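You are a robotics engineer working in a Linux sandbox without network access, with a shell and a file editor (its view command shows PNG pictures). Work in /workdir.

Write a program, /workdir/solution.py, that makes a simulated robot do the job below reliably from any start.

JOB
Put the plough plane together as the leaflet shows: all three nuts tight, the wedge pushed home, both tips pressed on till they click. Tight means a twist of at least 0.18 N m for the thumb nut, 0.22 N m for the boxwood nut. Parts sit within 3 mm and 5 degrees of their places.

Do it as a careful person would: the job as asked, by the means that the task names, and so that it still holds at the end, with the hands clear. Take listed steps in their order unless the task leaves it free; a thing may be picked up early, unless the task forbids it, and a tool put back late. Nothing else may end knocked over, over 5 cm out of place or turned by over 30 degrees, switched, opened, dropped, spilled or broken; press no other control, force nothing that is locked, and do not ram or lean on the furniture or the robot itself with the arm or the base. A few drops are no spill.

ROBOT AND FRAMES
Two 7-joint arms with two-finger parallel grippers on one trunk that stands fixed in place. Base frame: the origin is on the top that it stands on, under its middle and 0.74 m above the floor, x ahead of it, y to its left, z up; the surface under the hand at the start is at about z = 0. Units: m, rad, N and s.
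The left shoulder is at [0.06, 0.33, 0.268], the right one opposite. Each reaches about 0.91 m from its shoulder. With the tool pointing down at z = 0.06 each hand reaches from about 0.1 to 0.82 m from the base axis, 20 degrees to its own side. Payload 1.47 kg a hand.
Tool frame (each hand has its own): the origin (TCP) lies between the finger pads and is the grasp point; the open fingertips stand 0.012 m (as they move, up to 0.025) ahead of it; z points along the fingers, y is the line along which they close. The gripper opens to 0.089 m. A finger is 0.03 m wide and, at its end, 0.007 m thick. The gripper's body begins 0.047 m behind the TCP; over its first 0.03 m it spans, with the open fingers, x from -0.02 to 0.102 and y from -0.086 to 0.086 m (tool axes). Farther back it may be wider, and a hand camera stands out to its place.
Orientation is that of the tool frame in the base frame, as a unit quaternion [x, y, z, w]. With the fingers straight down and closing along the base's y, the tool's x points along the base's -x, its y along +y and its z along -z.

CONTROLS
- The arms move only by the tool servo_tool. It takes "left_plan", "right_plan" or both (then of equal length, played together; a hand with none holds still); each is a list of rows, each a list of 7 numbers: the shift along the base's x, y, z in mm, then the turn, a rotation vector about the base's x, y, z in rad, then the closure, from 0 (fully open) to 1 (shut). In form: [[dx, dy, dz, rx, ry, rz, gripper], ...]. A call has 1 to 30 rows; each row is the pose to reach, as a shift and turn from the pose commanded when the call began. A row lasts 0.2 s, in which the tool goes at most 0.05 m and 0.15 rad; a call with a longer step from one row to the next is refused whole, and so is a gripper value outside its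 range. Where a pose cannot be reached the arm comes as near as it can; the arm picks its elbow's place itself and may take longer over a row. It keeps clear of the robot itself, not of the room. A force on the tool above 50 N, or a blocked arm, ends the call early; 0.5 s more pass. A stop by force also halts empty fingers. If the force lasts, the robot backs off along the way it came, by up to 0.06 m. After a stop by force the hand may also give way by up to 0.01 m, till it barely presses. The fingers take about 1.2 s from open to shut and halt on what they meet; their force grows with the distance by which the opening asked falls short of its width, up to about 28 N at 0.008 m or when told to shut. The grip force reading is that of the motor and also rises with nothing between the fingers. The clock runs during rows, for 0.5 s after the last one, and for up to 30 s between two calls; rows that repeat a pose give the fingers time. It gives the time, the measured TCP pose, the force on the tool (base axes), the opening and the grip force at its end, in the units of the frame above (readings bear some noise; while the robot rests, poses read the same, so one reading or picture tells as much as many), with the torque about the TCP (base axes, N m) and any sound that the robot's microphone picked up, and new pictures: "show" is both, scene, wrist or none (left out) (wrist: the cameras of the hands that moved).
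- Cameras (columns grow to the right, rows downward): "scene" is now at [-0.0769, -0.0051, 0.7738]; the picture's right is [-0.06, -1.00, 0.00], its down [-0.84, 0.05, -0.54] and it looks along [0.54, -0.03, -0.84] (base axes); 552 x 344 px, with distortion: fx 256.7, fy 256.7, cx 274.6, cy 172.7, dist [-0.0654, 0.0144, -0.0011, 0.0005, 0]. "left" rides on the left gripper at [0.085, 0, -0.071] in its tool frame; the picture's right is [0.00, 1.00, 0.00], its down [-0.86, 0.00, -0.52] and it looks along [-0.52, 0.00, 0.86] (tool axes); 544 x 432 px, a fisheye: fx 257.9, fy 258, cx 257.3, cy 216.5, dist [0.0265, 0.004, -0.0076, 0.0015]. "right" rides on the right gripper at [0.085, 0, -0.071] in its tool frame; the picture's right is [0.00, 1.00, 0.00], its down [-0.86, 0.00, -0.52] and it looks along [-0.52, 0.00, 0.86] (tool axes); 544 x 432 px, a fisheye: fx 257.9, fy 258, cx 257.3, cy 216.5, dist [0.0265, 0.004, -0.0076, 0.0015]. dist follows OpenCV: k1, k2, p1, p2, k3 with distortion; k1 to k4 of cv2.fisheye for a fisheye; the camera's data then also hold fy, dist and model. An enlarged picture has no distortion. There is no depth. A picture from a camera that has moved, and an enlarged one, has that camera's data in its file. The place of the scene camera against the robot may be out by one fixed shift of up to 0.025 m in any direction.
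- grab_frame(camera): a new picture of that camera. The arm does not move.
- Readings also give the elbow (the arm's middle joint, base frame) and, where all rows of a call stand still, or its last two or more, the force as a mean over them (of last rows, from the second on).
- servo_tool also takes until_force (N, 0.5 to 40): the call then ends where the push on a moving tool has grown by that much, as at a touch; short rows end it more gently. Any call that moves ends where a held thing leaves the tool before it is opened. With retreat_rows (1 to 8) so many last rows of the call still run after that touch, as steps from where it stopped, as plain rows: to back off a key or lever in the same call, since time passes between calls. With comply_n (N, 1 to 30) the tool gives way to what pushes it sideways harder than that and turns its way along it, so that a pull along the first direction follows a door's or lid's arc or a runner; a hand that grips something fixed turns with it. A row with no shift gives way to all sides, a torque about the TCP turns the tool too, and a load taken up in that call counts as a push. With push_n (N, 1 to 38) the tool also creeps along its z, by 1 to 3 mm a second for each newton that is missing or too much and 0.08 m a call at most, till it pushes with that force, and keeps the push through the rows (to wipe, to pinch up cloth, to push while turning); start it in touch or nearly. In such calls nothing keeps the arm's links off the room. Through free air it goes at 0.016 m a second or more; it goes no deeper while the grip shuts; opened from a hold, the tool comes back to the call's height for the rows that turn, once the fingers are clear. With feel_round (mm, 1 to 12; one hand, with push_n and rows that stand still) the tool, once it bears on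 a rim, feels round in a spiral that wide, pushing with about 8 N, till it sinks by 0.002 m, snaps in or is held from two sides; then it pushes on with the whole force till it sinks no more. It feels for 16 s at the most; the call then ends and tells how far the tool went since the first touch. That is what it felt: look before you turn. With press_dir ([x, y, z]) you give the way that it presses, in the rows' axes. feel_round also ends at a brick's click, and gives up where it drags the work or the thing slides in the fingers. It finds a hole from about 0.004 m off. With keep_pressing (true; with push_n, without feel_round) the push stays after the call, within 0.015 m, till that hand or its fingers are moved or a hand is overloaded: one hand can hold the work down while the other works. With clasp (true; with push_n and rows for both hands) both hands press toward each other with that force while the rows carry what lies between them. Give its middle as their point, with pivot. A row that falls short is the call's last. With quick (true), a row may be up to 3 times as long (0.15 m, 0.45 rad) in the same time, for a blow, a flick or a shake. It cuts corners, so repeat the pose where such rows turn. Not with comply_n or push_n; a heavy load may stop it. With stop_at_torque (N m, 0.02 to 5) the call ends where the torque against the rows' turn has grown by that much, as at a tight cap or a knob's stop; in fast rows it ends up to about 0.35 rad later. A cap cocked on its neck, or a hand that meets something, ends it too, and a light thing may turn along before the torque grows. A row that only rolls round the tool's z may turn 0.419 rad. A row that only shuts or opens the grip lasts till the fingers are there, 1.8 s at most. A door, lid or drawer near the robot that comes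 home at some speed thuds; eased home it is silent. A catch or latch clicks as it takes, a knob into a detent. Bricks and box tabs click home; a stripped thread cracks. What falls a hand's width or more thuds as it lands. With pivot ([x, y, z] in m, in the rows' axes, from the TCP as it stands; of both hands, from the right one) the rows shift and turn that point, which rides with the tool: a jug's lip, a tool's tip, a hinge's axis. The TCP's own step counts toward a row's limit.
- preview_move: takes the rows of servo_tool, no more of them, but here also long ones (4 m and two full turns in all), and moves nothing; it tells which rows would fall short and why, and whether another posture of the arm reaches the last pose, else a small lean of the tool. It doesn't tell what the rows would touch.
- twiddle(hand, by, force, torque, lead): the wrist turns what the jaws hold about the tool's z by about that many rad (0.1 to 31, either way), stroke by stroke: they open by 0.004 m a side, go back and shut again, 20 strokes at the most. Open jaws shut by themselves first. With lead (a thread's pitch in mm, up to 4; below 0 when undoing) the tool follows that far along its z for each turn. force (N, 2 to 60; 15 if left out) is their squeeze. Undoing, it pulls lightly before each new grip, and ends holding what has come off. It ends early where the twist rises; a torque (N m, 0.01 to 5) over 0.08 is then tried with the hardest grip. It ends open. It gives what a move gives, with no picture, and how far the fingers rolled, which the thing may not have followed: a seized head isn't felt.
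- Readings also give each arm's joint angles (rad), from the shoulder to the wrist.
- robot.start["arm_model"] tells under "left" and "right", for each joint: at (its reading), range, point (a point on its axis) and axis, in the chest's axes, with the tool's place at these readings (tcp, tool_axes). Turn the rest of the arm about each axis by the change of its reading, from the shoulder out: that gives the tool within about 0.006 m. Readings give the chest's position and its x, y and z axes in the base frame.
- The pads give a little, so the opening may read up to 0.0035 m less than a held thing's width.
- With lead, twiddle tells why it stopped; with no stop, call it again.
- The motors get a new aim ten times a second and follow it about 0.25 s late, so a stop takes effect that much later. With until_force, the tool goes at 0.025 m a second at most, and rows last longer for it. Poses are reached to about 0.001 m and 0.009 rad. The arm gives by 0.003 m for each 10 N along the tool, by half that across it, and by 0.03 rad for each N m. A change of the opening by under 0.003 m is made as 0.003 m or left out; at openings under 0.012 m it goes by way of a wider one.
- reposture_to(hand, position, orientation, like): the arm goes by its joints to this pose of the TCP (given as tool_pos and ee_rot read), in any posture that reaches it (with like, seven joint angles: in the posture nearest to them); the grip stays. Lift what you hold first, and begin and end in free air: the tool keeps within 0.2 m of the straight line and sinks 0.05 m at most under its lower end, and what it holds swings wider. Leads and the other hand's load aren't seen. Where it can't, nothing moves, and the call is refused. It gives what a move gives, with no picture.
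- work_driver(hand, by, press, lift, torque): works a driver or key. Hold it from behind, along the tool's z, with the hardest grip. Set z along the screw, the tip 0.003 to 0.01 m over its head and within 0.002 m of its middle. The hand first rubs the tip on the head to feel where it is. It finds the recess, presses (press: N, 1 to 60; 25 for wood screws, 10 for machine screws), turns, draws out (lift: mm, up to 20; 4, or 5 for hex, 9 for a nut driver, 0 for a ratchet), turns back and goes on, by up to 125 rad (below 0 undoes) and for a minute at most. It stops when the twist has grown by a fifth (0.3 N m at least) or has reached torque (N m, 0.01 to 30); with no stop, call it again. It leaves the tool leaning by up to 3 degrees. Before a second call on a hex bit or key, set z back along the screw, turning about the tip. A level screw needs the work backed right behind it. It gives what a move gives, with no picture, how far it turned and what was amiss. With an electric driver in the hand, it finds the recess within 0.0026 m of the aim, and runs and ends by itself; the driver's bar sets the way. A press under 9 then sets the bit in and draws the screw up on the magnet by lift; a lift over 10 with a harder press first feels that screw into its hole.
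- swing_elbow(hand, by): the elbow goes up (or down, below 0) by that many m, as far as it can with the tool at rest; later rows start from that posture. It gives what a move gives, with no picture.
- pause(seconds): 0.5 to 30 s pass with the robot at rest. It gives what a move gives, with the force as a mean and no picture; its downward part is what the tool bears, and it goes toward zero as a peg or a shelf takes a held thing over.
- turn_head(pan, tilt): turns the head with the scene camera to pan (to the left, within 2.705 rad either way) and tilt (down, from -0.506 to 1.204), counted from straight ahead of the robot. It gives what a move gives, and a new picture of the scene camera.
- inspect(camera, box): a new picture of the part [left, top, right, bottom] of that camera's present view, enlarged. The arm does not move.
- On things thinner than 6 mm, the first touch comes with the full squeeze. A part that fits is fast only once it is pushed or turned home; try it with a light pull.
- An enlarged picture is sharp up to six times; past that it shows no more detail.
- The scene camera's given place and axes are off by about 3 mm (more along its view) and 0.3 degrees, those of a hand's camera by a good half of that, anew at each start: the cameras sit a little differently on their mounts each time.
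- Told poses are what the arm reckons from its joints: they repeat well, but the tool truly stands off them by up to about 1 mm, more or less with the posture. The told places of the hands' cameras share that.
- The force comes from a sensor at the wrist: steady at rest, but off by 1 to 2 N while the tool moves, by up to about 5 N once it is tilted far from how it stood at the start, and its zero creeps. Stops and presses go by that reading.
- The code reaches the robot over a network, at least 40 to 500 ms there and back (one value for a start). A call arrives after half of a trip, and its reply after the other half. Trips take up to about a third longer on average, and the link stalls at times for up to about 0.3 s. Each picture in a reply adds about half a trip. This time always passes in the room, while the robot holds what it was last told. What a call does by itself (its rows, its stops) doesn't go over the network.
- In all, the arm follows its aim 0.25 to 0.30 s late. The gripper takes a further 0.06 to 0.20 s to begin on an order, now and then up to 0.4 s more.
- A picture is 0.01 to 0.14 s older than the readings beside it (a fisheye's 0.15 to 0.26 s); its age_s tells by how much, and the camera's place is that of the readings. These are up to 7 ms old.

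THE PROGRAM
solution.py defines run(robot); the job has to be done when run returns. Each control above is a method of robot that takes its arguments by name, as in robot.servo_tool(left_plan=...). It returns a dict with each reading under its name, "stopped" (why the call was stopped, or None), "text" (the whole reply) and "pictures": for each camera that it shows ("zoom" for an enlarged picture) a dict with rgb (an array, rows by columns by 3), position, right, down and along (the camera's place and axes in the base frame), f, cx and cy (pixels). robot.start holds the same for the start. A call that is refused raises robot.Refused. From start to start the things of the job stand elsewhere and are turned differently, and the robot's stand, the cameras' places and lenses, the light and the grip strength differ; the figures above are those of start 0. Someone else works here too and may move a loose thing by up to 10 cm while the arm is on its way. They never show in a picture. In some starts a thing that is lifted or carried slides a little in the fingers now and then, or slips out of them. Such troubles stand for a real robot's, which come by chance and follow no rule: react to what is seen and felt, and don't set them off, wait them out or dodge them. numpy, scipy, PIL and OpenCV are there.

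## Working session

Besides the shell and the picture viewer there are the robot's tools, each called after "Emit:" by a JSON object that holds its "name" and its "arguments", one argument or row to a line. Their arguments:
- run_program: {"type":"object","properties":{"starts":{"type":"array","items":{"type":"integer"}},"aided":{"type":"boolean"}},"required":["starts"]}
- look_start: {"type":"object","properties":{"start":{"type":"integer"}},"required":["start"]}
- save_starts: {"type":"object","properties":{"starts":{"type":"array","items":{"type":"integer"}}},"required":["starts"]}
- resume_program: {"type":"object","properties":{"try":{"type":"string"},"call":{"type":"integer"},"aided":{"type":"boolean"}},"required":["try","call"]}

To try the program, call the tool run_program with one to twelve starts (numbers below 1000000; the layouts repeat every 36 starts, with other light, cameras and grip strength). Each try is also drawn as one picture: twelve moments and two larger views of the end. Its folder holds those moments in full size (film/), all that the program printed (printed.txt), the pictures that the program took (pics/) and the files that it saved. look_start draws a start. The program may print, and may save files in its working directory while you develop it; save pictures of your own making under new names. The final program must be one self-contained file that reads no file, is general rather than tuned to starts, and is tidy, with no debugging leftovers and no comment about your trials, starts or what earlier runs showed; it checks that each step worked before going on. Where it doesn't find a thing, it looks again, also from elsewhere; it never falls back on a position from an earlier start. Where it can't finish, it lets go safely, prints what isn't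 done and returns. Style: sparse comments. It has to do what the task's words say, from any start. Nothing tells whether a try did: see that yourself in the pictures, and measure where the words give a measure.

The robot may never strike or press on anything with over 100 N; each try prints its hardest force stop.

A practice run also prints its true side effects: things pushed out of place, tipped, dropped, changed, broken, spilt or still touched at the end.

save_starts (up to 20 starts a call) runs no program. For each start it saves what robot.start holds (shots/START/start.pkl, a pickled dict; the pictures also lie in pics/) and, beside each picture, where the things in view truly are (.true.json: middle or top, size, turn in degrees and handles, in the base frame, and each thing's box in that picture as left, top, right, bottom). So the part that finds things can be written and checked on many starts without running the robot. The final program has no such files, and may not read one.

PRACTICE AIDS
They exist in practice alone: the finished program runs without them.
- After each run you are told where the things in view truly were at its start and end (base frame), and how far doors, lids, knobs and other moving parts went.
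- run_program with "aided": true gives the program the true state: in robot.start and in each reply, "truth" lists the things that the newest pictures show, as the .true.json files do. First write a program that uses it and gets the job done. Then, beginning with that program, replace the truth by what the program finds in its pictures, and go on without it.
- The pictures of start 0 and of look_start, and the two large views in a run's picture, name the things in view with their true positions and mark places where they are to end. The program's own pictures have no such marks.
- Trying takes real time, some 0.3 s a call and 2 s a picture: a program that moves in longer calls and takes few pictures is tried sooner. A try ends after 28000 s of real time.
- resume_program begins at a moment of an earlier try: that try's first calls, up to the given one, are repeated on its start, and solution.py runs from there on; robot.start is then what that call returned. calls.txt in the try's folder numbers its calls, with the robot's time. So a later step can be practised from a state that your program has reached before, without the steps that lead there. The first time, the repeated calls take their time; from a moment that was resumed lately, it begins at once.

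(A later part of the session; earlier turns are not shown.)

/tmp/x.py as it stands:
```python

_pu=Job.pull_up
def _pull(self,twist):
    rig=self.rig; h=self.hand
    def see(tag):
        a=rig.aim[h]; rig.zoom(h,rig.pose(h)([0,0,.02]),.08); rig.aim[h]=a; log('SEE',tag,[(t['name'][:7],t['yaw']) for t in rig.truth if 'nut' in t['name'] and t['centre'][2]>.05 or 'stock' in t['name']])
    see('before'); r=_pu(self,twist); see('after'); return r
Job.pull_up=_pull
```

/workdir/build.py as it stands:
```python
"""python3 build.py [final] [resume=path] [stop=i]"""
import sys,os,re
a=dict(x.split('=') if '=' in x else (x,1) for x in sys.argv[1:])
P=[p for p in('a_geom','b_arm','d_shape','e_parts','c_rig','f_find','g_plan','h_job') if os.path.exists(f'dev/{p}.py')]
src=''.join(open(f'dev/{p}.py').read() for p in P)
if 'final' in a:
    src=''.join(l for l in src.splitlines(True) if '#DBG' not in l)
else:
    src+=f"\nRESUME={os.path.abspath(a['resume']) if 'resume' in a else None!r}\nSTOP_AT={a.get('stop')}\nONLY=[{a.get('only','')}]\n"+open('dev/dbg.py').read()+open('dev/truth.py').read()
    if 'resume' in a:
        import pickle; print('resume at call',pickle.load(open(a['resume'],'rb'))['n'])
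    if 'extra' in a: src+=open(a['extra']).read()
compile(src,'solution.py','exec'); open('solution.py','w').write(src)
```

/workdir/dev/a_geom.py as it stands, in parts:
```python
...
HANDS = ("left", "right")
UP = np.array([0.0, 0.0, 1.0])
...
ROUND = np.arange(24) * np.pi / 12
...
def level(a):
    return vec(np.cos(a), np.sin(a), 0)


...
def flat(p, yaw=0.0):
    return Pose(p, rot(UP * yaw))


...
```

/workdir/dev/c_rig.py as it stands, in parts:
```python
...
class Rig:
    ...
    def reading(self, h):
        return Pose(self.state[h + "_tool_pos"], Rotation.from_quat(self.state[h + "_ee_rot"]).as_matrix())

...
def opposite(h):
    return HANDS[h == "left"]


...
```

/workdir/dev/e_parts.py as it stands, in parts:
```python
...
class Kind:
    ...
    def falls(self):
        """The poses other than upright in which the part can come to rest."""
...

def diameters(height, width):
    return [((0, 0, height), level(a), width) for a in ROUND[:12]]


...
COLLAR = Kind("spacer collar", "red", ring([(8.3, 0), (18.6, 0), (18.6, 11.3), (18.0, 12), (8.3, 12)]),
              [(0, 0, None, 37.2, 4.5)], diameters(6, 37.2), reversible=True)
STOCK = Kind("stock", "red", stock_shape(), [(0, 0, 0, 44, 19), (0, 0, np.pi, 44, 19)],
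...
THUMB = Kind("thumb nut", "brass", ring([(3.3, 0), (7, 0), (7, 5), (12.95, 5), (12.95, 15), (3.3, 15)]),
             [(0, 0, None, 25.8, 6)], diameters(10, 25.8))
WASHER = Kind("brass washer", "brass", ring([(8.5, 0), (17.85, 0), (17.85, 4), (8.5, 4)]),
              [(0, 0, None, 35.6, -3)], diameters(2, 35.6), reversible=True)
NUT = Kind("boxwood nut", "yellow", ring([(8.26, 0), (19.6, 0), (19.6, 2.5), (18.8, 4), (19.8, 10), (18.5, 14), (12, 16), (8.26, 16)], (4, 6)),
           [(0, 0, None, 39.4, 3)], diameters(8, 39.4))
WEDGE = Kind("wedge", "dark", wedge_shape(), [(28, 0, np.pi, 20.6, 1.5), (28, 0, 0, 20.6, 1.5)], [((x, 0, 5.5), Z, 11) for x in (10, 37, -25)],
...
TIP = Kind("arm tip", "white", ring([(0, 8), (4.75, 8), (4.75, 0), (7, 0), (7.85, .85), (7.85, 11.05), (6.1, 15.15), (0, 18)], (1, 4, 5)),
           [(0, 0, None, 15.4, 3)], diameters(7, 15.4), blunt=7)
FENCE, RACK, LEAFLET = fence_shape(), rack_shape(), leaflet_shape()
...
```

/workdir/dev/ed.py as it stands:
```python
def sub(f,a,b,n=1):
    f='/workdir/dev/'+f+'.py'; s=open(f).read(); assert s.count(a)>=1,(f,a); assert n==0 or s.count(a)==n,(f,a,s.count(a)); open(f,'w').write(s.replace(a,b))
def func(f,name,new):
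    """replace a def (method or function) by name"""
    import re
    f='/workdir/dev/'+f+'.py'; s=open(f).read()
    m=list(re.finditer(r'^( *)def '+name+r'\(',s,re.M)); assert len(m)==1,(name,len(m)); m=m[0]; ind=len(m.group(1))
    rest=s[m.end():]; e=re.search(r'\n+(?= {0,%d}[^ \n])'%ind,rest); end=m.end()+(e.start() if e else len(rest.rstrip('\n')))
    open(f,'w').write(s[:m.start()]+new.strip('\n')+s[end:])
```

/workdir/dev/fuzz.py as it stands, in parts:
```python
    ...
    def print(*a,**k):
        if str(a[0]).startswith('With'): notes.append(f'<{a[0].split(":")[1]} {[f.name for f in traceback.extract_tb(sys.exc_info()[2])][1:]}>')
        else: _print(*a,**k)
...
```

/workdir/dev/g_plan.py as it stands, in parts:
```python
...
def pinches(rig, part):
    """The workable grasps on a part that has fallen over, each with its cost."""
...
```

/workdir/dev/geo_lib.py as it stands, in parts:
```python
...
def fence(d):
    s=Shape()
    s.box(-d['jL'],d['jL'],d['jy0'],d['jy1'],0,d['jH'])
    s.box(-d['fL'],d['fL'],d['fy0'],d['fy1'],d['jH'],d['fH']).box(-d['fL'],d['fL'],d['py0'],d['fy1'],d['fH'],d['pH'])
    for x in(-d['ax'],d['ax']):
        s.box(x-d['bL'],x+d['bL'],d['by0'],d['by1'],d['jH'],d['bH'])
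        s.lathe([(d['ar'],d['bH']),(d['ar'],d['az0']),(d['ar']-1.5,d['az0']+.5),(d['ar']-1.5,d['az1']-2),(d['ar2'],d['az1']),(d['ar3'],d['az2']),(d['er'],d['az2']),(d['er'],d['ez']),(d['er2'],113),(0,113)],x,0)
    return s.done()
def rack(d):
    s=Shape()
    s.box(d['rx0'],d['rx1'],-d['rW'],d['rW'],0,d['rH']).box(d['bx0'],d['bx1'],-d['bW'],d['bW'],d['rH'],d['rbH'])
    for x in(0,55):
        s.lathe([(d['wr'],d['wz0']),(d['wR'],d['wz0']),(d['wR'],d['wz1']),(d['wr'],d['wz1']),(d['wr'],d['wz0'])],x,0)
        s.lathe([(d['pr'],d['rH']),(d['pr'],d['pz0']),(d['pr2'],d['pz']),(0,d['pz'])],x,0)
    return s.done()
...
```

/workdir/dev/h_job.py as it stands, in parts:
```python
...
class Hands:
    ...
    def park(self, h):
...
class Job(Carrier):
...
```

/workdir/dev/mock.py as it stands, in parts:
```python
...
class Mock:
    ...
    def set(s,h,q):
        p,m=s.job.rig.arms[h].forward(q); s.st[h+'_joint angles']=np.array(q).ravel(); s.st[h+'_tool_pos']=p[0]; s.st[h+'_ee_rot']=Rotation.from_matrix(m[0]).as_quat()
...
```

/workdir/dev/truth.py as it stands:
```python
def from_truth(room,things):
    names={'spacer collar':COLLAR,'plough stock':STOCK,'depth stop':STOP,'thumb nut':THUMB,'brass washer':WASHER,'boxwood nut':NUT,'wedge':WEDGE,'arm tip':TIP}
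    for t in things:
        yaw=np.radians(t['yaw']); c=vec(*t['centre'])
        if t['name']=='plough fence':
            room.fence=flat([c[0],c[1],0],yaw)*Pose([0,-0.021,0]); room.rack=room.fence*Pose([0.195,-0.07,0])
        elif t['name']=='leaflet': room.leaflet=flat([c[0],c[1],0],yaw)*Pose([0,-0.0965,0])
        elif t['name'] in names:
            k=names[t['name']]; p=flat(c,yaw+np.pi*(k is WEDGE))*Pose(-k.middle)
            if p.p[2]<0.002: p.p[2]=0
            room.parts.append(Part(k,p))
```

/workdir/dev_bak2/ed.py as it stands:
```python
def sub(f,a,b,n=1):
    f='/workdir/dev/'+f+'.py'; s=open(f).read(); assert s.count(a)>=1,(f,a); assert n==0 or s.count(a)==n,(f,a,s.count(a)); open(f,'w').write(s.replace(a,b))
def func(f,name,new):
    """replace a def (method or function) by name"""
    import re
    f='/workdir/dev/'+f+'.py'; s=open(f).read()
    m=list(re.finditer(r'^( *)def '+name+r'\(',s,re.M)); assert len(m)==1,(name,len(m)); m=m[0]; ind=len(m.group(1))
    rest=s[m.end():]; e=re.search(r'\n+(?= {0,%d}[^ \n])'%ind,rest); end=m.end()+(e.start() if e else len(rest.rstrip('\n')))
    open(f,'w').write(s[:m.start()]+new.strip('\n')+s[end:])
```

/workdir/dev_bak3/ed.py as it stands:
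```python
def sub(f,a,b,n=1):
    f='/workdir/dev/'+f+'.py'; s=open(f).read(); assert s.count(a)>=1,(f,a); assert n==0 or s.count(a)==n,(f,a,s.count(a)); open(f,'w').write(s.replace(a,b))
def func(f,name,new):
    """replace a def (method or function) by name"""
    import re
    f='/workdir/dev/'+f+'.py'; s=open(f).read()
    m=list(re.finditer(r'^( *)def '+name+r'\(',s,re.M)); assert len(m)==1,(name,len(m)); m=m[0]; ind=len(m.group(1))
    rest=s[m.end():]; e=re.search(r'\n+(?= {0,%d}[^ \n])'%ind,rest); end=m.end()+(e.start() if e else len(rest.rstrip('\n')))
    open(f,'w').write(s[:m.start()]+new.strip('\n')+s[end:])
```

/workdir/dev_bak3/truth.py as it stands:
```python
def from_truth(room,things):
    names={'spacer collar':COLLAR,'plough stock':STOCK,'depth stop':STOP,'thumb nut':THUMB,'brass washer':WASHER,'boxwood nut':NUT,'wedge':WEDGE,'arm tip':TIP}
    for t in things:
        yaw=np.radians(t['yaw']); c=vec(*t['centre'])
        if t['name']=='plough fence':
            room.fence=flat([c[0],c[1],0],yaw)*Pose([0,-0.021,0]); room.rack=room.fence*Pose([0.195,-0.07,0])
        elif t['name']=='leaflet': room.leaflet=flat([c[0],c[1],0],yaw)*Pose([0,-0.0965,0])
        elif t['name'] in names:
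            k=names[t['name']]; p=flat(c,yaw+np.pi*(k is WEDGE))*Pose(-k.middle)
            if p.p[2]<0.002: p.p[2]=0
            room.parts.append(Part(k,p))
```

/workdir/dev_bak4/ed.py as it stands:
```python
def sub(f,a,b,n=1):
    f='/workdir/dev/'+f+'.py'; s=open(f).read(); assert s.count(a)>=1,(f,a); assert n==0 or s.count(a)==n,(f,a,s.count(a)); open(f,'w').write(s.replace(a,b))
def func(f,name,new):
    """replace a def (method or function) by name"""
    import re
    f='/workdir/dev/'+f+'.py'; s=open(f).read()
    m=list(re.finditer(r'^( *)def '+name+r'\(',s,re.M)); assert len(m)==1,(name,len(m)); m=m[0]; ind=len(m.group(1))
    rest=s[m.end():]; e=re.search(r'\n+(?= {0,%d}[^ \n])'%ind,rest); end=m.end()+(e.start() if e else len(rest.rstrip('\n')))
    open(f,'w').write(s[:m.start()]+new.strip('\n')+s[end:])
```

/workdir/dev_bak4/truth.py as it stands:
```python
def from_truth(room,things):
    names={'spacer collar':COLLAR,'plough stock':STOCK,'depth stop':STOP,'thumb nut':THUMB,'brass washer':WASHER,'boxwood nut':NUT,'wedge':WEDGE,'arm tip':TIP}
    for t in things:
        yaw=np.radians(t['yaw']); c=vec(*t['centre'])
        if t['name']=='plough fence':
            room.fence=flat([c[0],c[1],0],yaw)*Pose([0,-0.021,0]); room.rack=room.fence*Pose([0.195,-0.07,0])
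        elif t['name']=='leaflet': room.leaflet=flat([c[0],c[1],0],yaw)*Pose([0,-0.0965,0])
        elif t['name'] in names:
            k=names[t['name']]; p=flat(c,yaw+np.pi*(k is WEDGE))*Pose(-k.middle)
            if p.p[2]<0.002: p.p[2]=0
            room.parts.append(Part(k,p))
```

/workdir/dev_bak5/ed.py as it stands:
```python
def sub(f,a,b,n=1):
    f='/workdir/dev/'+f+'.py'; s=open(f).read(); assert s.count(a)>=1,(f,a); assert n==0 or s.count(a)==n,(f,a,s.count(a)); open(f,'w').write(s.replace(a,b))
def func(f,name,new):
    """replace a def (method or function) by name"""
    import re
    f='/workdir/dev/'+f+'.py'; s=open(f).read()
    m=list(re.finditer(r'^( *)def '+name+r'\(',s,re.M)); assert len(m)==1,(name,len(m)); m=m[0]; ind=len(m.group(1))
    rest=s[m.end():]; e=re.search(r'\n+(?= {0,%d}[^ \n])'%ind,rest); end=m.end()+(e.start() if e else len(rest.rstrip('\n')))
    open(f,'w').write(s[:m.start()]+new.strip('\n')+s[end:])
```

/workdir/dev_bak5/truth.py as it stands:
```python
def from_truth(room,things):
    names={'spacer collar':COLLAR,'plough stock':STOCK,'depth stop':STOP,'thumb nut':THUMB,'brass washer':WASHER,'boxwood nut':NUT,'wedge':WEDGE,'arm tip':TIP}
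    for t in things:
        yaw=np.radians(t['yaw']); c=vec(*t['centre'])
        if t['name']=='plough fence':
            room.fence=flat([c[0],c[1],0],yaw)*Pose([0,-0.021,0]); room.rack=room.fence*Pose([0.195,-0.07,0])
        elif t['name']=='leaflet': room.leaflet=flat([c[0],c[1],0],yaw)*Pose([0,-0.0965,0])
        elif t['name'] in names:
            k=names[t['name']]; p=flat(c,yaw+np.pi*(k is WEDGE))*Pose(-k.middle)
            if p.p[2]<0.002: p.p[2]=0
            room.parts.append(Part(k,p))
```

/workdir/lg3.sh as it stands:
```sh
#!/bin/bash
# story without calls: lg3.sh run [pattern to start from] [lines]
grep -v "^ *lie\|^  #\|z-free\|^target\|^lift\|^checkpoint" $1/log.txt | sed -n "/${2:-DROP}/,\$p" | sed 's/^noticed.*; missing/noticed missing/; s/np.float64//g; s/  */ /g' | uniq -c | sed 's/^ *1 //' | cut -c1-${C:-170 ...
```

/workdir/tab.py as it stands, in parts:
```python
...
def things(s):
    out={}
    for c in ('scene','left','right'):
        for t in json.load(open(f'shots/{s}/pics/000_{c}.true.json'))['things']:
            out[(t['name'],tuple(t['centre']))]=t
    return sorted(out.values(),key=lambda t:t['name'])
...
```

```bash
cd /workdir && grep -n "not caught" -B14 runs/042_start191/log.txt | grep -v "  lie" | sed 's/np.float64//g' | cut -c1-220 | tail -16; C=200 ./lg3.sh runs/042_start188 "== pick thumb" 40
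```

```text
--
462-target [-0.38 -1.40 -0.00] -0.0 0.78
463-  z-free [-0.05 -0.37 -0.55] 0.8
464-gap boxwood nut [ 0.04 -0.01  0.50] 0.65 [boxwo truth-seen [ 0.31 -0.73 -0.50] tilt 0] 
465-checkpoint 9 after call 289
466-== pick wedge [ 0.88 -0.16 -0.00] []
467-  #290 t666.9 r1423 servo left_plan=17 p[0.3326,0.5174,0.4381] F[-0.1,-0.6,0.4] T[0.07,-0.01,-0.03] w0.0456 g0.0
468-calib right [-0.75  0.04 -2.57] 1.0
469-  #293 t672.0 r1432 servo right_plan=17 p[0.8602,-0.1676,0.0718] F[-1.0,1.1,-0.2] T[-0.08,-0.16,-0.14] w0.0889 g0.1
470-  #294 t673.8 r1434 servo right_plan=1 p[0.8604,-0.1674,0.0724] F[-1.0,1.2,-0.5] T[-0.06,-0.18,-0.15] w0.0406 g0.2
471-look wedge [-3.52 -0.10 -0.00] 0.34 0.79 tilt 0.0 [wedge truth-seen [ 0.67 -1.14  0.50] tilt 0]
472-  #296 t676.7 r1439 servo right_plan=6 until_force=6 p[0.8704,-0.1586,0.0302] F[-0.9,1.1,0.1] T[-0.09,-0.12,-0.14] w0.0406 g0.1
473-  #297 t678.5 r1441 servo right_plan=1 p[0.8706,-0.1591,0.0307] F[-1.3,1.3,2.3] T[-0.1,-0.12,-0.13] w0.0164 g27.9
474-  #298 t680.1 r1443 servo right_plan=1 p[0.8706,-0.1595,0.0296] F[-0.6,1.2,0.0] T[-0.09,-0.1,-0.13] w0.0402 g0.0
475-  #299 t681.2 r1444 servo right_plan=2 p[0.8571,-0.1675,0.0718] F[-0.9,1.3,0.0] T[-0.11,-0.11,-0.16] w0.0402 g0.1
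476:FAILED the wedge was not caught by the fingers ['pick:1844', 'take:1677', 'lose:1597']
== pick thumb nut [ 0.70 0.12 -0.00] [((0.7), 'left', (0, 0)), ((0.7), 'left', (0, 0))]
look thumb nut [-0.00 -1.32 -0.00] -0.0 0.76 tilt 0.0 [thumb truth-seen [-0.13 0.19 0.50] tilt 0]
DROP at [0.64 0.09 0.19] fence frame [0.14 0.06 0.19]
 TRUTH new thumb nut [722.00 187.00 13.00] yaw 15.0 tilt 80
 TRUTH new thumb nut [825.00 137.00 13.00] yaw 153.0 tilt 90
FAILED the part slipped out of the fingers ['start_nut:2027', '_bring:2365', 'bring:1898', 'go:1487', 'travel:1043', '_follow:2356', 'grip:870', 'servo:845', 'check_hold:850']
 TRUTH new thumb nut [839.00 129.00 13.00] yaw -27.0 tilt 90
noticed missing ['thumb nut']
noticed missing []
== pick thumb nut [0.84 0.12 0.01] []
FAILED the thumb nut lies where no hand can get at it ['pick:1843', 'lose:1597']
noticed missing []
== pick thumb nut [0.83 0.12 0.01] []
FAILED the thumb nut lies where no hand can get at it ['pick:1843', 'lose:1597']
noticed missing ['thumb nut']
noticed missing []
== pick thumb nut [0.84 0.12 0.01] []
FAILED the thumb nut lies where no hand can get at it ['pick:1843', 'lose:1597']
noticed missing []
== pick thumb nut [ 0.81 -0.04 0.04] []
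look thumb nut [ 0.55 -8.46 -5.11] -0.75 0.39 tilt 101.74 [thumb truth-seen [ 37.86 177.49 -15.38] tilt 90]
FAILED the thumb nut is not where it was ['pick:1844', 'take:1664', 'close_look:1609', 'lose:1597']
      2 noticed missing ['thumb nut']
noticed missing []
== pick thumb nut [0.83 0.12 0.01] []
FAILED the thumb nut lies where no hand can get at it ['pick:1843', 'lose:1597']
noticed missing []
== pick thumb nut [ 0.81 -0.04 0.03] []
look thumb nut [-67.55 5.28 -6.67] 174.03 0.18 tilt 14.66 [thumb truth-seen [ 95.96 163.61 -14.89] tilt 90]
FAILED the thumb nut is not where it was ['pick:1844', 'take:1664', 'close_look:1609', 'lose:1597']
noticed missing []
== pick thumb nut [0.83 0.12 0.01] []
FAILED the thumb nut lies where no hand can get at it ['pick:1843', 'lose:1597']
noticed missing ['thumb nut']
noticed missing []
== pick thumb nut [0.40 0.10 0.03] []
look thumb nut [-11.24 35.89 -5.72] -177.44 0.46 tilt 61.88 [thumb truth-seen [448.85 3.90 -16.96] tilt 90]
look thumb nut [-12.05 -43.22 -16.43] -100.03 0.55 tilt 88.37 [thumb truth-seen [468.39 40.47 2.79] tilt 90]
look thumb nut [-21.52 2.43 10.13] -169.22 0.65 tilt 48.95 [thumb truth-seen [476.76 38.11 -12.06] tilt 90]
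look thumb nut [ 39.88 16.82 -12.62] 87.51 0.14 tilt 80.82 [thumb truth-seen [442.57 13.85 4.29] tilt 90]
```

```bash
cd /workdir && export OMP_NUM_THREADS=1 OPENBLAS_NUM_THREADS=1; cat > /tmp/c.py <<'E'
import sys; sys.argv=['x.py']
__name__='no'
exec(open('/workdir/dev/fuzz.py').read())
n=188%36
m=Mock(n); job=m.job=Job(m); room=job.room; from_truth(room,things(n))
for h in HANDS: m.set(h,m.st[h+'_joint angles']); job.rig.aim[h]=job.rig.reading(h)
m.step='p'; job.park(opposite(job.free_hand)); job.park(job.free_hand)
print(room.fence.p,room.fence.yaw,room.rack.p,room.leaflet.p)
p=[p for p in room.parts if p.kind is THUMB][0]
for pos in ([.839,.129],[.86,0],[.88,.2],[.9,-.2],[.8,.3]):
  out=[]
  for yaw in np.arange(0,6.28,.52):
    p.pose=flat([*pos,0],yaw)*THUMB.falls[0]
    P=pinches(job.rig,p); out.append((len(P),round(float(P[0][0]),1)) if P else None)
  print(pos,out)
E
python3 /tmp/c.py
```

```text
[0.5  0.04 0.  ] 0.0 [ 0.7  -0.04  0.  ] [0.41 0.27 0.  ]
[0.839, 0.129] [(7, 3.4), (7, 3.9), None, None, (7, 2.6), (21, 1.8), (21, 1.8), (16, 2.0), None, None, (2, 5.4), (7, 3.4), (7, 3.4)]
[0.86, 0] [(4, 5.0), (2, 4.5), None, None, None, (4, 2.3), (14, 2.1), (4, 1.6), (2, 3.0), None, None, (2, 5.1), (2, 5.3)]
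[0.88, 0.2] [(7, 3.4), (2, 5.1), None, None, None, (10, 2.1), (18, 1.7), (8, 2.2), None, None, None, (6, 4.1), (7, 3.4)]
[0.9, -0.2] [(3, 3.5), (2, 4.5), None, None, None, (4, 2.4), (10, 1.5), (8, 1.7), None, None, None, None, (2, 4.4)]
[0.8, 0.3] [(16, 3.4), (22, 2.9), (22, 3.1), None, None, None, (14, 2.4), (26, 2.2), (30, 1.9), None, None, None, (9, 3.4)]
```

```bash
cd /workdir && export OMP_NUM_THREADS=1 OPENBLAS_NUM_THREADS=1; (timeout 570 python3 dev/fuzz.py 120 200 > /tmp/fz0.txt 2>&1 &) ; timeout 570 python3 dev/fuzz.py 200 280 > /tmp/fz1.txt 2>&1; sleep 5; cat /tmp/fz0.txt /tmp/fz1.txt | wc -l; cat /tmp/fz0.txt /tmp/fz1.txt | grep "<\|FAIL\|SHORT\|Error" | cut -c1-330
```

```text
131
120 L12 arm tip [ 0.37 -0.06] f[0.13 0.02] tilt 1.6 t71 cpu4 0.12 < the arm tip lies where no hand can get at it. ['pick', 'lose']>FAIL arm tip: the arm tip could not be fitted
122 L31 arm tip [0.49 0.04] f[ 0.01 -0.08] tilt 1.6 t67 cpu6 0.183 < the arm tip lies where no hand can get at it. ['pick', 'lose']>FAIL arm tip: the arm tip could not be fitted
123 L1 boxwood nut [0.81 0.18] f[0.31 0.14] tilt 1.6 t68 cpu16 0.173 < the boxwood nut lies where no hand can get at it. ['pick', 'lose']>FAIL boxwood nut: the boxwood nut could not be fitted
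125 L16 arm tip [ 0.49 -0.13] f[0.01 0.1 ] tilt 1.6 t78 cpu14 0.05 F< the left arm has no clear way. ['pick', '<lambda>', 'shelve', 'put_down', 'go', 'go']>F
137 L18 arm tip [0.52 0.02] f[-0.02 -0.06] tilt 1.6 t70 cpu4 0.165 < the arm tip lies where no hand can get at it. ['pick', 'lose']>FAIL arm tip: the arm tip could not be fitted
145 L19 boxwood nut [0.43 0.03] f[ 0.07 -0.06] tilt 1.3 t146 cpu15 0.04 < the boxwood nut lies where no hand can get at it. ['pick', 'lose']>FF
168 L14 depth stop [ 0.37 -0.17] f[0.08 0.13] tilt 0.3 t78 cpu21 0.046 FSHORT(move)SHORT(move)
174 L13 arm tip [ 0.54 -0.21] f[0.01 0.17] tilt 1.6 t91 cpu98 0.012 < the left arm has no clear way. ['pick', 'take', 'go', 'go']>F
247 L11 arm tip [0.47 0.02] f[ 0.03 -0.05] tilt 1.6 t70 cpu3 0.161 < the arm tip lies where no hand can get at it. ['pick', 'lose']>FAIL arm tip: the arm tip could not be fitted
```

```bash
cd /workdir && python3 - <<'E'
exec(open('dev/ed.py').read())
func('e_parts','diameters','''
def round_pinches(height, width, length):
    return [((0, 0, height), level(a), width) for a in ROUND[:12]] + [((0, 0, length / 2), UP, length)]
''')
sub('e_parts','diameters(6, 37.2)','round_pinches(6, 37.2, 12)')
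sub('e_parts','diameters(10, 25.8)','round_pinches(10, 25.8, 15)')
sub('e_parts','diameters(2, 35.6)','round_pinches(2, 35.6, 4)')
sub('e_parts','diameters(8, 39.4)','round_pinches(8, 39.4, 16)')
sub('e_parts','diameters(7, 15.4)','round_pinches(7, 15.4, 18)')
E
export OMP_NUM_THREADS=1 OPENBLAS_NUM_THREADS=1; python3 /tmp/c.py & for s in 120 122 123 137 145 247 69 23 115; do python3 dev/fuzz.py $s $((s+1)); done; wait
```

```text
120 L12 arm tip [ 0.37 -0.06] f[0.13 0.02] tilt 1.6 t73 cpu16 0.064 F< the left arm has no clear way. ['pick', '<lambda>', 'shelve', 'put_down', 'go', 'go']>F
122 L31 arm tip [0.49 0.04] f[ 0.01 -0.08] tilt 1.6 t69 cpu7 0.055 F
123 L1 boxwood nut [0.81 0.18] f[0.31 0.14] tilt 1.6 t119 cpu10 0.072 F
137 L18 arm tip [0.52 0.02] f[-0.02 -0.06] tilt 1.6 t72 cpu8 0.08 F
[0.5  0.04 0.  ] 0.0 [ 0.7  -0.04  0.  ] [0.41 0.27 0.  ]
[0.839, 0.129] [(7, 3.4), (8, 3.8), (2, 3.0), (2, 3.0), (8, 2.6), (21, 1.8), (21, 1.8), (19, 2.0), (1, 3.6), (1, 3.7), (3, 3.9), (7, 3.4), (7, 3.4)]
[0.86, 0] [(4, 5.0), (2, 4.5), (2, 3.7), (4, 3.5), (2, 3.0), (4, 2.3), (14, 2.1), (4, 1.6), (4, 3.0), (6, 3.5), (2, 3.0), (3, 4.3), (2, 5.3)]
[0.88, 0.2] [(7, 3.4), (2, 5.1), (1, 3.3), (2, 2.9), (3, 3.6), (10, 2.1), (18, 1.7), (8, 2.2), (8, 3.4), (1, 4.4), (3, 3.5), (6, 4.1), (7, 3.4)]
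[0.9, -0.2] [(3, 3.5), (2, 4.5), (1, 3.8), (1, 2.9), (3, 3.1), (4, 2.4), (10, 1.5), (8, 1.7), (2, 3.9), (4, 2.9), (3, 3.1), None, (2, 4.4)]
[0.8, 0.3] [(16, 3.4), (22, 2.9), (22, 3.1), (6, 3.6), (8, 3.0), (8, 3.0), (14, 2.4), (26, 2.2), (30, 1.9), (6, 3.5), (12, 2.9), (12, 2.8), (9, 3.4)]
145 L19 boxwood nut [0.43 0.03] f[ 0.07 -0.06] tilt 1.3 t146 cpu22 0.04 < the boxwood nut lies where no hand can get at it. ['pick', 'lose']>FF
247 L11 arm tip [0.47 0.02] f[ 0.03 -0.05] tilt 1.6 t71 cpu5 0.053 F
69 L2 boxwood nut [0.38 0.03] f[ 0.02 -0.06] tilt 1.3 t157 cpu19 0.003 < the boxwood nut lies where no hand can get at it. ['pick', 'lose']>FF
23 L2 wedge [ 0.53 -0.08] f[-0.13  0.05] tilt 1.6 t92 cpu3 0.064 F
115 L22 wedge [0.51 0.03] f[-0.01 -0.06] tilt 1.6 t70 cpu7 0.169 < the wedge lies where no hand can get at it. ['pick', 'lose']>FAIL wedge: the wedge could not be fitted
```

```bash
cd /workdir && export OMP_NUM_THREADS=1 OPENBLAS_NUM_THREADS=1; (timeout 570 python3 dev/mock.py 1 2 8 9 10 17 24 29 35 3 5 > /tmp/m0.txt 2>&1 &) ; timeout 570 python3 dev/mock.py 0 4 6 7 11 12 13 14 15 16 18 > /tmp/m1.txt 2>&1; sleep 20; cat /tmp/m0.txt /tmp/m1.txt | cut -c1-260; python3 build.py final; wc -l solution.py
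```

```text
1 t444 n182 j2 cpu25 (np.float64(0.031), 'boxwood nut', 'left', 'travel') r r r r r/4.2 r r0.3 r/5.2 Fr/5.2 r r r 
2 t516 n210 j2 cpu37 (np.float64(0.018), 'boxwood nut', 'left', 'take') l l Fl Fl Fl/3.7 l l l/5.2 Fl/5.2 r r l 
8 t479 n192 j2 cpu30 (np.float64(0.013), 'depth stop', 'left', 'travel') r r r l l/4.2 r r0.3 r/5.2 l/5.2 Fr r r 
9 t470 n192 j1 cpu40 (np.float64(0.016), 'thumb nut', 'left', 'take') l l l l Fl/4.2 l l l/5.2 l/5.2 Fl l l 
10 t467 n191 j0 cpu33 (np.float64(0.013), 'wedge', 'right', 'travel') l l l l l/4.2 l l l/5.2 Fl/5.2 Fl l l0.15 
17 t466 n190 j2 cpu43 (np.float64(0.02), 'spacer collar', 'right', 'travel') r Fr0.15 r Fr l/4.2 r r0.3 r/5.2 r/5.2 r r r0.15 
24 t453 n182 j1 cpu29 (np.float64(0.014), 'boxwood nut', 'right', 'travel') l r l r r/4.2 r r r/5.2 r/5.2 l r r0.3 
29 t451 n183 j0 cpu27 (np.float64(0.027), 'boxwood nut', 'left', 'travel') l l r0.15 l l/4.2 l l l/5.2 Fl/5.2 l l l 
35 t428 n176 j1 cpu29 (np.float64(0.014), 'brass washer', 'left', 'travel') r r r r0.15 l/4.2 r r0.3 l/5.2 l/5.2 r r r 
3 t466 n186 j0 cpu33 (np.float64(0.018), 'spacer collar', 'right', 'travel') l r0.15 l l-0.25 l/4.2 l l l/5.2 r/5.2 Fl l l 
5 t433 n174 j2 cpu29 (np.float64(0.017), 'stock', 'right', 'travel') l r l0.15 l l/4.2 l l l/5.2 l/5.2 l0.3 l l 
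0 t456 n185 j0 cpu24 (np.float64(0.011), 'boxwood nut', 'left', 'let_go') r r r l Fr/4.2 r r0.3 l/5.2 r/5.2 r l l 
4 t453 n183 j2 cpu26 (np.float64(0.022), 'stock', 'left', 'travel') r r l r r/4.2 r r0.3 l/5.2 Fr/5.2 r r r 
6 t447 n183 j0 cpu27 (np.float64(0.026), 'spacer collar', 'right', 'travel') l r Fl l l/4.2 l l l/5.2 l/5.2 l l l0.15 
7 t428 n179 j0 cpu26 (np.float64(0.019), 'thumb nut', 'left', 'take') l l l0.15 l Fl/4.2 l l l/5.2 l/5.2 l l l 
11 t447 n182 j0 cpu35 (np.float64(0.021), 'wedge', 'right', 'travel') l0.15 l0.15 l-0.25 l l/4.2 l l l/5.2 l/5.2 Fl l l 
12 t447 n177 j0 cpu25 (np.float64(0.036), 'spacer collar', 'right', 'travel') l r l l l/4.2 l l l/5.2 l/5.2 r l l 
13 t459 n184 j0 cpu36 (np.float64(0.019), 'stock', 'right', 'travel') l r l l l/4.2 l l l/5.2 l/5.2 Fl l l0.15 
14 t440 n183 j1 cpu36 (np.float64(0.042), 'arm tip', 'left', 'take') l l l0.15 l l/4.2 l l l/5.2 l/5.2 Fl l l0.3 
15 t478 n195 j0 cpu112 (np.float64(0.014), 'spacer collar', 'right', 'travel') r Fl l0.15 l l/4.2 l l r/5.2 <With the boxwood nut: the left arm has no clear way. ['pick', 'take', 'go', 'go']>Fl/5.2 l l l 
16 t440 n180 j0 cpu27 (np.float64(0.013), 'arm tip', 'right', 'travel') l l0.15 Fl l l/4.2 l l l/5.2 l/5.2 r l0.15 l 
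18 t470 n188 j1 cpu27 (np.float64(0.014), 'arm tip', 'right', 'travel') l r Fl l l/4.2 l l l/5.2 l/5.2 r0.15 l r 
2217 solution.py
```

```bash
cd /workdir && export OMP_NUM_THREADS=1 OPENBLAS_NUM_THREADS=1; rm -rf /tmp/old && mkdir -p /tmp/old && cp -r dev_bak5 /tmp/old/dev && sed -i 's#/workdir/dev#/tmp/old/dev#g' /tmp/old/dev/mock.py /tmp/old/dev/lib.py && (python3 /tmp/old/dev/mock.py 15 | cut -c1-260 &) ; python3 dev/mock.py -w 15 | cut -c1-200 | tail -40
```

```text
15 t478 n195 j0 cpu99 (np.float64(0.014), 'spacer collar', 'right', 'travel') r Fl l0.15 l l/4.2 l l r/5.2 <With the boxwood nut: the left arm has no clear way. ['pick', 'take', 'go', 'go']>Fl/5.2 l l l 
  here [0.33 0.52 0.44] [ 0.36 -0.58 -0.6   1.83 -0.32  1.79  0.36] goal [ 0.18 -0.22  0.07] yaw -1.26 tilt 0.0 now [0.16]
   0.05 [0.33 0.52 0.44] [ 0.18 -0.22  0.07] rise 0.158 fall True
     sw 0 [1.35 0.49 0.   1.84 0.   0.8  0.09] way 0.032 sweep 0.002 fall -0.005
     sw 0.45 [ 0.95  0.54  0.45  1.84 -0.31  0.83  0.3 ] way 0.032 sweep 0.002 fall -0.005
     sw -0.45 [ 1.75  0.54 -0.45  1.84  0.31  0.83 -0.11] way 0.032 sweep 0.002 fall -0.005
     sw 0.9 [ 0.59  0.72  0.9   1.81 -0.68  0.96  0.53] way 0.032 sweep 0.002 fall -0.005
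   0.14 [0.33 0.52 0.44] [ 0.21 -0.17  0.17] rise 0.158 fall True
     sw 0 [1.28 0.24 0.   1.91 0.   0.99 0.02] way 0.132 sweep 0.028 fall -0.005
     sw 0.45 [ 0.86  0.26  0.45  1.91 -0.13  1.    0.12] way 0.132 sweep 0.028 fall -0.005
     sw -0.45 [ 1.69  0.26 -0.45  1.91  0.13  1.   -0.07] way 0.132 sweep 0.028 fall -0.005
     sw 0.9 [ 0.47  0.36  0.9   1.9  -0.33  1.04  0.25] way 0.121 sweep 0.028 fall -0.005
   0.22 [0.33 0.52 0.44] [ 0.21 -0.17  0.25] rise 0.158 fall True
     sw 0 [1.28 0.17 0.   1.76 0.   1.21 0.02] way 0.207 sweep 0.029 fall -0.005
     sw 0.45 [ 0.87  0.19  0.45  1.76 -0.09  1.21  0.08] way 0.203 sweep 0.029 fall -0.005
     sw -0.45 [ 1.69  0.19 -0.45  1.76  0.09  1.21 -0.04] way 0.201 sweep 0.029 fall -0.005
     sw 0.9 [ 0.47  0.26  0.9   1.76 -0.22  1.23  0.17] way 0.186 sweep 0.029 fall -0.005
15 t478 n195 j0 cpu144 (np.float64(0.014), 'spacer collar', 'right', 'travel') r Fl l0.15 l l/4.2 l l r/5.2 <With the boxwood nut: the left arm has no clear way. ['pick', 'take', 'go', 'go']>Fl/5.2 l 
```

Emit:
{"name": "run_program", "arguments": {
  "starts": [196,197,231,218]
}}

```text
start 196: the program ran to its end; ended at 666 s after 292 calls; force stops 0; side effects: none; picture: runs/043_start196/film.png
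truly, at the start (base frame, m): plough stock middle [0.854, 0.028, 0.02], turned -113.0 degrees; wedge middle [0.674, -0.191, 0.006], turned -67.0 degrees; depth stop middle [0.399, 0.128, 0.009], turned -85.0 degrees; spacer collar middle [0.647, -0.073, 0.006], turned -50.0 degrees; brass washer middle [0.305, 0.035, 0.019], turned -180.0 degrees; spacer collar middle [0.6, -0.17, 0.006], turned 37.0 degrees; brass washer middle [0.25, 0.035, 0.019], turned -180.0 degrees; thumb nut middle [0.333, -0.075, 0.008], turned 153.0 degrees; boxwood nut middle [0.434, -0.183, 0.008], turned -7.0 degrees; arm tip middle [0.381, 0.198, 0.009], turned -60.0 degrees; boxwood nut middle [0.549, 0.068, 0.008], turned -67.0 degrees; arm tip middle [0.532, -0.219, 0.009], turned 57.0 degrees; leaflet middle [0.511, -0.368, 0.133], turned 177.0 degrees; plough fence middle [0.5, -0.056, 0.061], turned -180.0 degrees
truly, at the end (base frame, m): plough stock middle [0.5, -0.035, 0.07], turned -180.0 degrees; wedge middle [0.476, -0.015, 0.065], turned -50.0 degrees; depth stop middle [0.5, -0.038, 0.086], turned -180.0 degrees; brass washer middle [0.561, -0.035, 0.082], turned -165.0 degrees; spacer collar middle [0.44, -0.035, 0.044], turned 25.0 degrees; brass washer middle [0.44, -0.035, 0.082], turned -165.0 degrees; thumb nut middle [0.5, -0.031, 0.09], turned -52.0 degrees; boxwood nut middle [0.441, -0.035, 0.092], turned 146.0 degrees; arm tip middle [0.441, -0.035, 0.113], turned -91.0 degrees; boxwood nut middle [0.561, -0.035, 0.092], turned 67.0 degrees; arm tip middle [0.561, -0.035, 0.113], turned 72.0 degrees; leaflet middle [0.511, -0.368, 0.133], turned 177.0 degrees
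With the spacer collar: the spacer collar was not caught by the fingers.
The plough plane is assembled.

start 197: the program ran to its end; ended at 832 s after 295 calls; force stops 0; side effects: none; picture: runs/043_start197/film.png
truly, at the start (base frame, m): plough stock middle [0.228, 0.185, 0.02], turned -95.0 degrees; wedge middle [0.491, 0.168, 0.006], turned 19.0 degrees; depth stop middle [0.797, -0.013, 0.026], turned -105.0 degrees; spacer collar middle [0.098, 0.008, 0.006], turned -149.0 degrees; brass washer middle [0.695, -0.035, 0.019], turned 0.0 degrees; spacer collar middle [0.32, 0.018, 0.006], turned -74.0 degrees; brass washer middle [0.75, -0.035, 0.019], turned 0.0 degrees; thumb nut middle [0.732, 0.157, 0.008], turned -23.0 degrees; boxwood nut middle [0.413, -0.091, 0.008], turned -174.0 degrees; arm tip middle [0.738, -0.093, 0.009], turned 162.0 degrees; boxwood nut middle [0.507, -0.056, 0.008], turned 152.0 degrees; arm tip middle [0.57, -0.081, 0.009], turned -43.0 degrees; leaflet middle [0.499, 0.351, 0.133], turned 0.0 degrees; plough fence middle [0.5, 0.056, 0.061], turned 0.0 degrees
truly, at the end (base frame, m): plough stock middle [0.499, 0.036, 0.07], turned 0.0 degrees; wedge middle [0.524, 0.015, 0.065], turned 130.0 degrees; depth stop middle [0.499, 0.038, 0.086], turned 0.0 degrees; spacer collar middle [0.56, 0.035, 0.044], turned 136.0 degrees; spacer collar middle [0.44, 0.035, 0.044], turned -89.0 degrees; brass washer middle [0.559, 0.035, 0.082], turned 0.0 degrees; thumb nut middle [0.499, 0.032, 0.09], turned 95.0 degrees; boxwood nut middle [0.559, 0.036, 0.092], turned -34.0 degrees; arm tip middle [0.559, 0.036, 0.113], turned 177.0 degrees; boxwood nut middle [0.439, 0.036, 0.092], turned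 34.0 degrees; arm tip middle [0.439, 0.036, 0.113], turned 2.0 degrees; leaflet middle [0.499, 0.351, 0.133], turned 0.0 degrees
With the depth stop: the part slipped out of the fingers.
The plough plane is assembled.

start 231: the program ran to its end; ended at 734 s after 293 calls; force stops 0; side effects: none; picture: runs/043_start231/film.png
truly, at the start (base frame, m): plough stock middle [0.739, 0.111, 0.02], turned 138.0 degrees; wedge middle [0.501, -0.206, 0.006], turned -66.0 degrees; depth stop middle [0.278, -0.095, 0.009], turned 76.0 degrees; spacer collar middle [0.715, -0.183, 0.006], turned -35.0 degrees; brass washer middle [0.355, 0.035, 0.019], turned -180.0 degrees; spacer collar middle [0.836, -0.146, 0.006], turned 134.0 degrees; brass washer middle [0.3, 0.035, 0.019], turned -180.0 degrees; thumb nut middle [0.367, -0.114, 0.008], turned 145.0 degrees; boxwood nut middle [0.7, -0.073, 0.008], turned -143.0 degrees; arm tip middle [0.377, 0.117, 0.009], turned 107.0 degrees; boxwood nut middle [0.182, -0.218, 0.008], turned -87.0 degrees; arm tip middle [0.292, -0.068, 0.009], turned 124.0 degrees; plough fence middle [0.55, -0.056, 0.061], turned -180.0 degrees; leaflet middle [0.562, -0.373, 0.133], turned -178.0 degrees
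truly, at the end (base frame, m): plough stock middle [0.551, -0.036, 0.07], turned -180.0 degrees; wedge middle [0.526, -0.015, 0.065], turned -50.0 degrees; depth stop middle [0.551, -0.037, 0.086], turned 180.0 degrees; spacer collar middle [0.611, -0.036, 0.044], turned -20.0 degrees; brass washer middle [0.61, -0.035, 0.082], turned -164.0 degrees; brass washer middle [0.491, -0.036, 0.082], turned -179.0 degrees; thumb nut middle [0.551, -0.031, 0.09], turned -54.0 degrees; boxwood nut middle [0.611, -0.035, 0.092], turned 13.0 degrees; arm tip middle [0.611, -0.035, 0.113], turned 104.0 degrees; boxwood nut middle [0.491, -0.035, 0.092], turned 152.0 degrees; arm tip middle [0.491, -0.035, 0.113], turned 139.0 degrees; leaflet middle [0.562, -0.373, 0.133], turned -178.0 degrees
With the boxwood nut: the left arm has no clear way.
With the boxwood nut: the boxwood nut is not where it was.
The plough plane is assembled.

start 218: the program ran to its end; ended at 742 s after 343 calls; force stops 0; side effects: none; picture: runs/043_start218/film.png
truly, at the start (base frame, m): plough stock middle [0.781, -0.008, 0.02], turned -13.0 degrees; wedge middle [0.681, -0.192, 0.006], turned 99.0 degrees; depth stop middle [0.129, -0.128, 0.015], turned 158.0 degrees; spacer collar middle [0.498, -0.166, 0.006], turned -98.0 degrees; brass washer middle [0.205, 0.035, 0.019], turned -180.0 degrees; spacer collar middle [0.301, -0.134, 0.006], turned -168.0 degrees; brass washer middle [0.15, 0.035, 0.019], turned -180.0 degrees; thumb nut middle [0.14, -0.16, 0.008], turned 67.0 degrees; boxwood nut middle [0.121, 0.113, 0.008], turned 94.0 degrees; arm tip middle [0.266, -0.077, 0.009], turned -89.0 degrees; boxwood nut middle [0.112, 0.205, 0.008], turned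 -116.0 degrees; arm tip middle [0.441, 0.02, 0.009], turned 44.0 degrees; leaflet middle [0.383, -0.343, 0.133], turned 176.0 degrees; plough fence middle [0.4, -0.056, 0.061], turned -180.0 degrees
truly, at the end (base frame, m): plough stock middle [0.4, -0.035, 0.07], turned 180.0 degrees; wedge middle [0.376, -0.015, 0.065], turned -50.0 degrees; depth stop middle [0.4, -0.038, 0.086], turned 180.0 degrees; spacer collar middle [0.34, -0.035, 0.044], turned -113.0 degrees; brass washer middle [0.46, -0.035, 0.082], turned -165.0 degrees; spacer collar middle [0.46, -0.036, 0.044], turned -123.0 degrees; brass washer middle [0.34, -0.036, 0.082], turned 149.0 degrees; thumb nut middle [0.4, -0.031, 0.09], turned -162.0 degrees; boxwood nut middle [0.46, -0.035, 0.092], turned -175.0 degrees; arm tip middle [0.34, -0.035, 0.113], turned 31.0 degrees; boxwood nut middle [0.34, -0.035, 0.092], turned 100.0 degrees; arm tip middle [0.46, -0.035, 0.113], turned -1.0 degrees; leaflet middle [0.383, -0.343, 0.133], turned 176.0 degrees
With the boxwood nut: the boxwood nut does not go in.
With the boxwood nut: the boxwood nut has shifted in the fingers.
The plough plane is assembled.
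```

```bash
cd /workdir && ls runs/043_start218 | head; grep -n "until_force=6\|until_force\": 6\|'until_force': 6" runs/043_start218/calls.txt | cut -c1-200 | head -5; sed -n 1,3p runs/043_start218/calls.txt | cut -c1-300; wc -l runs/043_start218/calls.txt
```

```text
calls.txt
film
film.png
pics
printed.txt
solution.py
1 2.1 s inspect
2 2.6 s inspect
3 3.0 s inspect
343 runs/043_start218/calls.txt
```

```bash
cd /workdir && cp solution.py final_v1.py && python3 build.py stop=9
```

```text
(no output)
```

Emit:
{"name": "run_program", "arguments": {
  "starts": [218],
  "aided": true
}}

```text
start 218: the program ran to its end; ended at 605 s after 259 calls; force stops 0; side effects: none; picture: runs/044_start218/film.png
truly, at the start (base frame, m): plough stock middle [0.781, -0.008, 0.02], turned -13.0 degrees; wedge middle [0.681, -0.192, 0.006], turned 99.0 degrees; depth stop middle [0.129, -0.128, 0.015], turned 158.0 degrees; spacer collar middle [0.498, -0.166, 0.006], turned -98.0 degrees; brass washer middle [0.205, 0.035, 0.019], turned -180.0 degrees; spacer collar middle [0.301, -0.134, 0.006], turned -168.0 degrees; brass washer middle [0.15, 0.035, 0.019], turned -180.0 degrees; thumb nut middle [0.14, -0.16, 0.008], turned 67.0 degrees; boxwood nut middle [0.121, 0.113, 0.008], turned 94.0 degrees; arm tip middle [0.266, -0.077, 0.009], turned -89.0 degrees; boxwood nut middle [0.112, 0.205, 0.008], turned -116.0 degrees; arm tip middle [0.441, 0.02, 0.009], turned 44.0 degrees; leaflet middle [0.383, -0.343, 0.133], turned 176.0 degrees; plough fence middle [0.4, -0.056, 0.061], turned -180.0 degrees
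truly, at the end (base frame, m): plough stock middle [0.399, -0.035, 0.07], turned -180.0 degrees; wedge middle [0.681, -0.192, 0.006], turned 99.0 degrees; depth stop middle [0.399, -0.037, 0.086], turned 180.0 degrees; spacer collar middle [0.34, -0.035, 0.044], turned -97.0 degrees; brass washer middle [0.459, -0.034, 0.082], turned -164.0 degrees; spacer collar middle [0.46, -0.035, 0.044], turned -123.0 degrees; brass washer middle [0.34, -0.035, 0.082], turned 164.0 degrees; thumb nut middle [0.399, -0.031, 0.09], turned -161.0 degrees; boxwood nut middle [0.46, -0.034, 0.092], turned -37.0 degrees; arm tip middle [0.266, -0.077, 0.009], turned -89.0 degrees; boxwood nut middle [0.34, -0.035, 0.092], turned 116.0 degrees; arm tip middle [0.441, 0.02, 0.009], turned 44.0 degrees; leaflet middle [0.383, -0.343, 0.133], turned 176.0 degrees
```

```bash
cd /workdir && C=190 ./lg3.sh runs/044_start218 "== pick boxwood" 50;  grep -B3 "^feel" runs/044_start218/log.txt | tail -14 | cut -c1-200; diff <(cut -d' ' -f1,4 runs/044_start218/calls.txt) <(cut -d' ' -f1,4 runs/043_start218/calls.txt) | head -5; sed -n '195,200p' runs/044_start218/calls.txt runs/043_start218/calls.txt; sed -n '190,275p' runs/043_start218/calls.txt | awk '{printf "%s:%s:%s ", $1,$2,substr($4,1,3)}'
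```

```text
== pick boxwood nut [ 0.12 0.11 -0.00] [((0.91), 'right', (0, 0)), ((0.91), 'right', (0, 0))]
calib right [-0.59 -1.04 3.18] 0.98
look boxwood nut [ 2.04 -0.95 0.00] 0.0 0.65 tilt 0.0 [boxwo truth-seen [ 0.10 -0.82 -0.00] tilt 0]
held [1.38 0.04 1.41] 0.0 0.59 free [0.41 0.02 0.27] [ 0.05 0.71 -0.00] 0.68
feel 0 in by 9.93
feel 1 in by 11.3
feel 2 in by 17.0
touch at [-0.00 0.00 11.80]
pull -6.5
gap boxwood nut [0.02 0.07 0.97] 0.5 [boxwo truth-seen [-0.41 -0.79 -0.97] tilt 0] 
== pick boxwood nut [ 0.11 0.21 -0.00] []
look boxwood nut [ 2.03 -2.59 0.00] -0.0 0.67 tilt 0.0 [boxwo truth-seen [ 0.81 0.71 -0.00] tilt 0]
 TRUTH new boxwood nut [ 219.00 -124.00 8.00] yaw -58.0 tilt 0
== pick boxwood nut [ 0.22 -0.12 -0.00] [((0.0), 'left', (0, 0)), ((0.0), 'left', (0, 0))]
look boxwood nut [-0.48 0.39 0.00] -0.0 0.66 tilt 0.0 [boxwo truth-seen [ 0.98 -0.12 0.00] tilt 0]
held [ 1.12 -0.30 0.68] -0.0 0.61 free [-0.04 -0.02 -0.02] [-0.10 -0.09 -0.00] 0.61
feel 0 in by 17.0
touch at [-0.00 0.00 11.60]
pull -5.8
gap boxwood nut [0.04 0.00 0.56] 0.6 [boxwo truth-seen [ 1.53 -0.31 -0.56] tilt 0] 
feel 0 in by 9.93
  #179 t385.9 r723 servo right_plan=1 p[0.4615,-0.0353,0.133] F[-0.5,-0.1,0.6] T[0.02,-0.08,-0.01] w0.0392 g19.4
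  #180 t386.9 r725 servo right_plan=2 p[0.4627,-0.0349,0.1439] F[-0.5,0.1,0.4] T[-0.01,-0.08,-0.01] w0.0392 g19.7
  #181 t389.0 r731 servo right_plan=7 until_force=6 p[0.462,-0.0353,0.1273] F[-0.7,-0.1,0.7] T[-0.05,0.0,-0.01] w0.0392 g19.1 stopped in row 7 (right hand): the force on the tool changed by as much as
feel 1 in by 11.3
  #182 t389.8 r733 servo right_plan=1 p[0.4622,-0.0353,0.1316] F[-0.1,0.1,0.6] T[0.0,-0.02,0.0] w0.0392 g19.4
  #183 t390.9 r735 servo right_plan=2 p[0.46,-0.0352,0.1438] F[-0.1,0.2,0.7] T[-0.02,0.0,-0.01] w0.0392 g19.1
  #184 t392.9 r741 servo right_plan=7 until_force=6 p[0.4611,-0.0353,0.1228] F[2.4,0.1,2.4] T[-0.01,-0.12,0.0] w0.0392 g19.4
feel 2 in by 17.0
--
  z-free [-0.24  0.88  1.58] 0.78
  #230 t520.1 r1048 servo left_plan=3 p[0.3389,-0.0352,0.1439] F[0.1,0.6,0.0] T[-0.08,-0.01,0.02] w0.0396 g19.8
  #231 t522.1 r1053 servo left_plan=7 until_force=6 p[0.3388,-0.0349,0.1218] F[0.5,1.0,-0.6] T[0.0,0.0,0.02] w0.0396 g19.3
feel 0 in by 17.0
139c139
< 139 servo_tool
---
> 139 inspect
141,142c141,142
195 427.9 s servo_tool
196 432.8 s servo_tool
197 436.8 s servo_tool
198 441.8 s servo_tool
199 445.7 s servo_tool
200 450.3 s servo_tool
190:396.5:ser 191:398.7:ser 192:399.5:ser 193:400.6:ser 194:402.5:ser 195:403.3:ser 196:404.2:ser 197:406.2:ser 198:407.1:ser 199:408.1:ser 200:410.0:ser 201:410.8:ser 202:411.9:ser 203:412.8:ser 204:412.8:ins 205:418.6:ser 206:420.8:ser 207:422.4:ser 208:423.5:ser 209:426.9:ser 210:428.8:rep 211:432.8:ser 212:434.2:ser 213:434.2:ins 214:436.9:ser 215:438.1:ser 216:443.7:ser 217:443.7:ins 218:445.2:ser 219:447.3:ser 220:448.5:ser 221:453.5:ser 222:457.7:ser 223:459.2:ser 224:460.0:ser 225:461.6:ser 226:465.3:ser 227:469.1:ser 228:472.9:ser 229:476.8:ser 230:480.6:ser 231:484.5:ser 232:488.5:ser 233:493.1:ser 234:497.0:ser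 235:501.6:ser 236:505.4:ser 237:509.3:ser 238:513.1:ser 239:515.2:ser 240:517.4:ser 241:519.2:ser 242:520.1:ser 243:522.0:ser 244:523.1:ser 245:523.9:ser 246:524.0:ins 247:531.9:ser 248:533.8:ser 249:533.9:ins 250:536.5:ser 251:537.8:ser 252:541.4:ser 253:543.8:ser 254:545.1:ser 255:546.1:ser 256:549.5:ser 257:549.6:ins 258:552.3:ser 259:554.1:ser 260:559.9:ser 261:560.9:ser 262:561.0:ins 263:562.5:ser 264:564.5:ser 265:565.7:ser 266:570.7:ser 267:574.9:ser 268:576.4:ser 269:577.2:ser 270:578.8:ser 271:582.4:ser 272:587.9:ser 273:591.7:ser 274:595.3:ser 275:599.2:ser 
```

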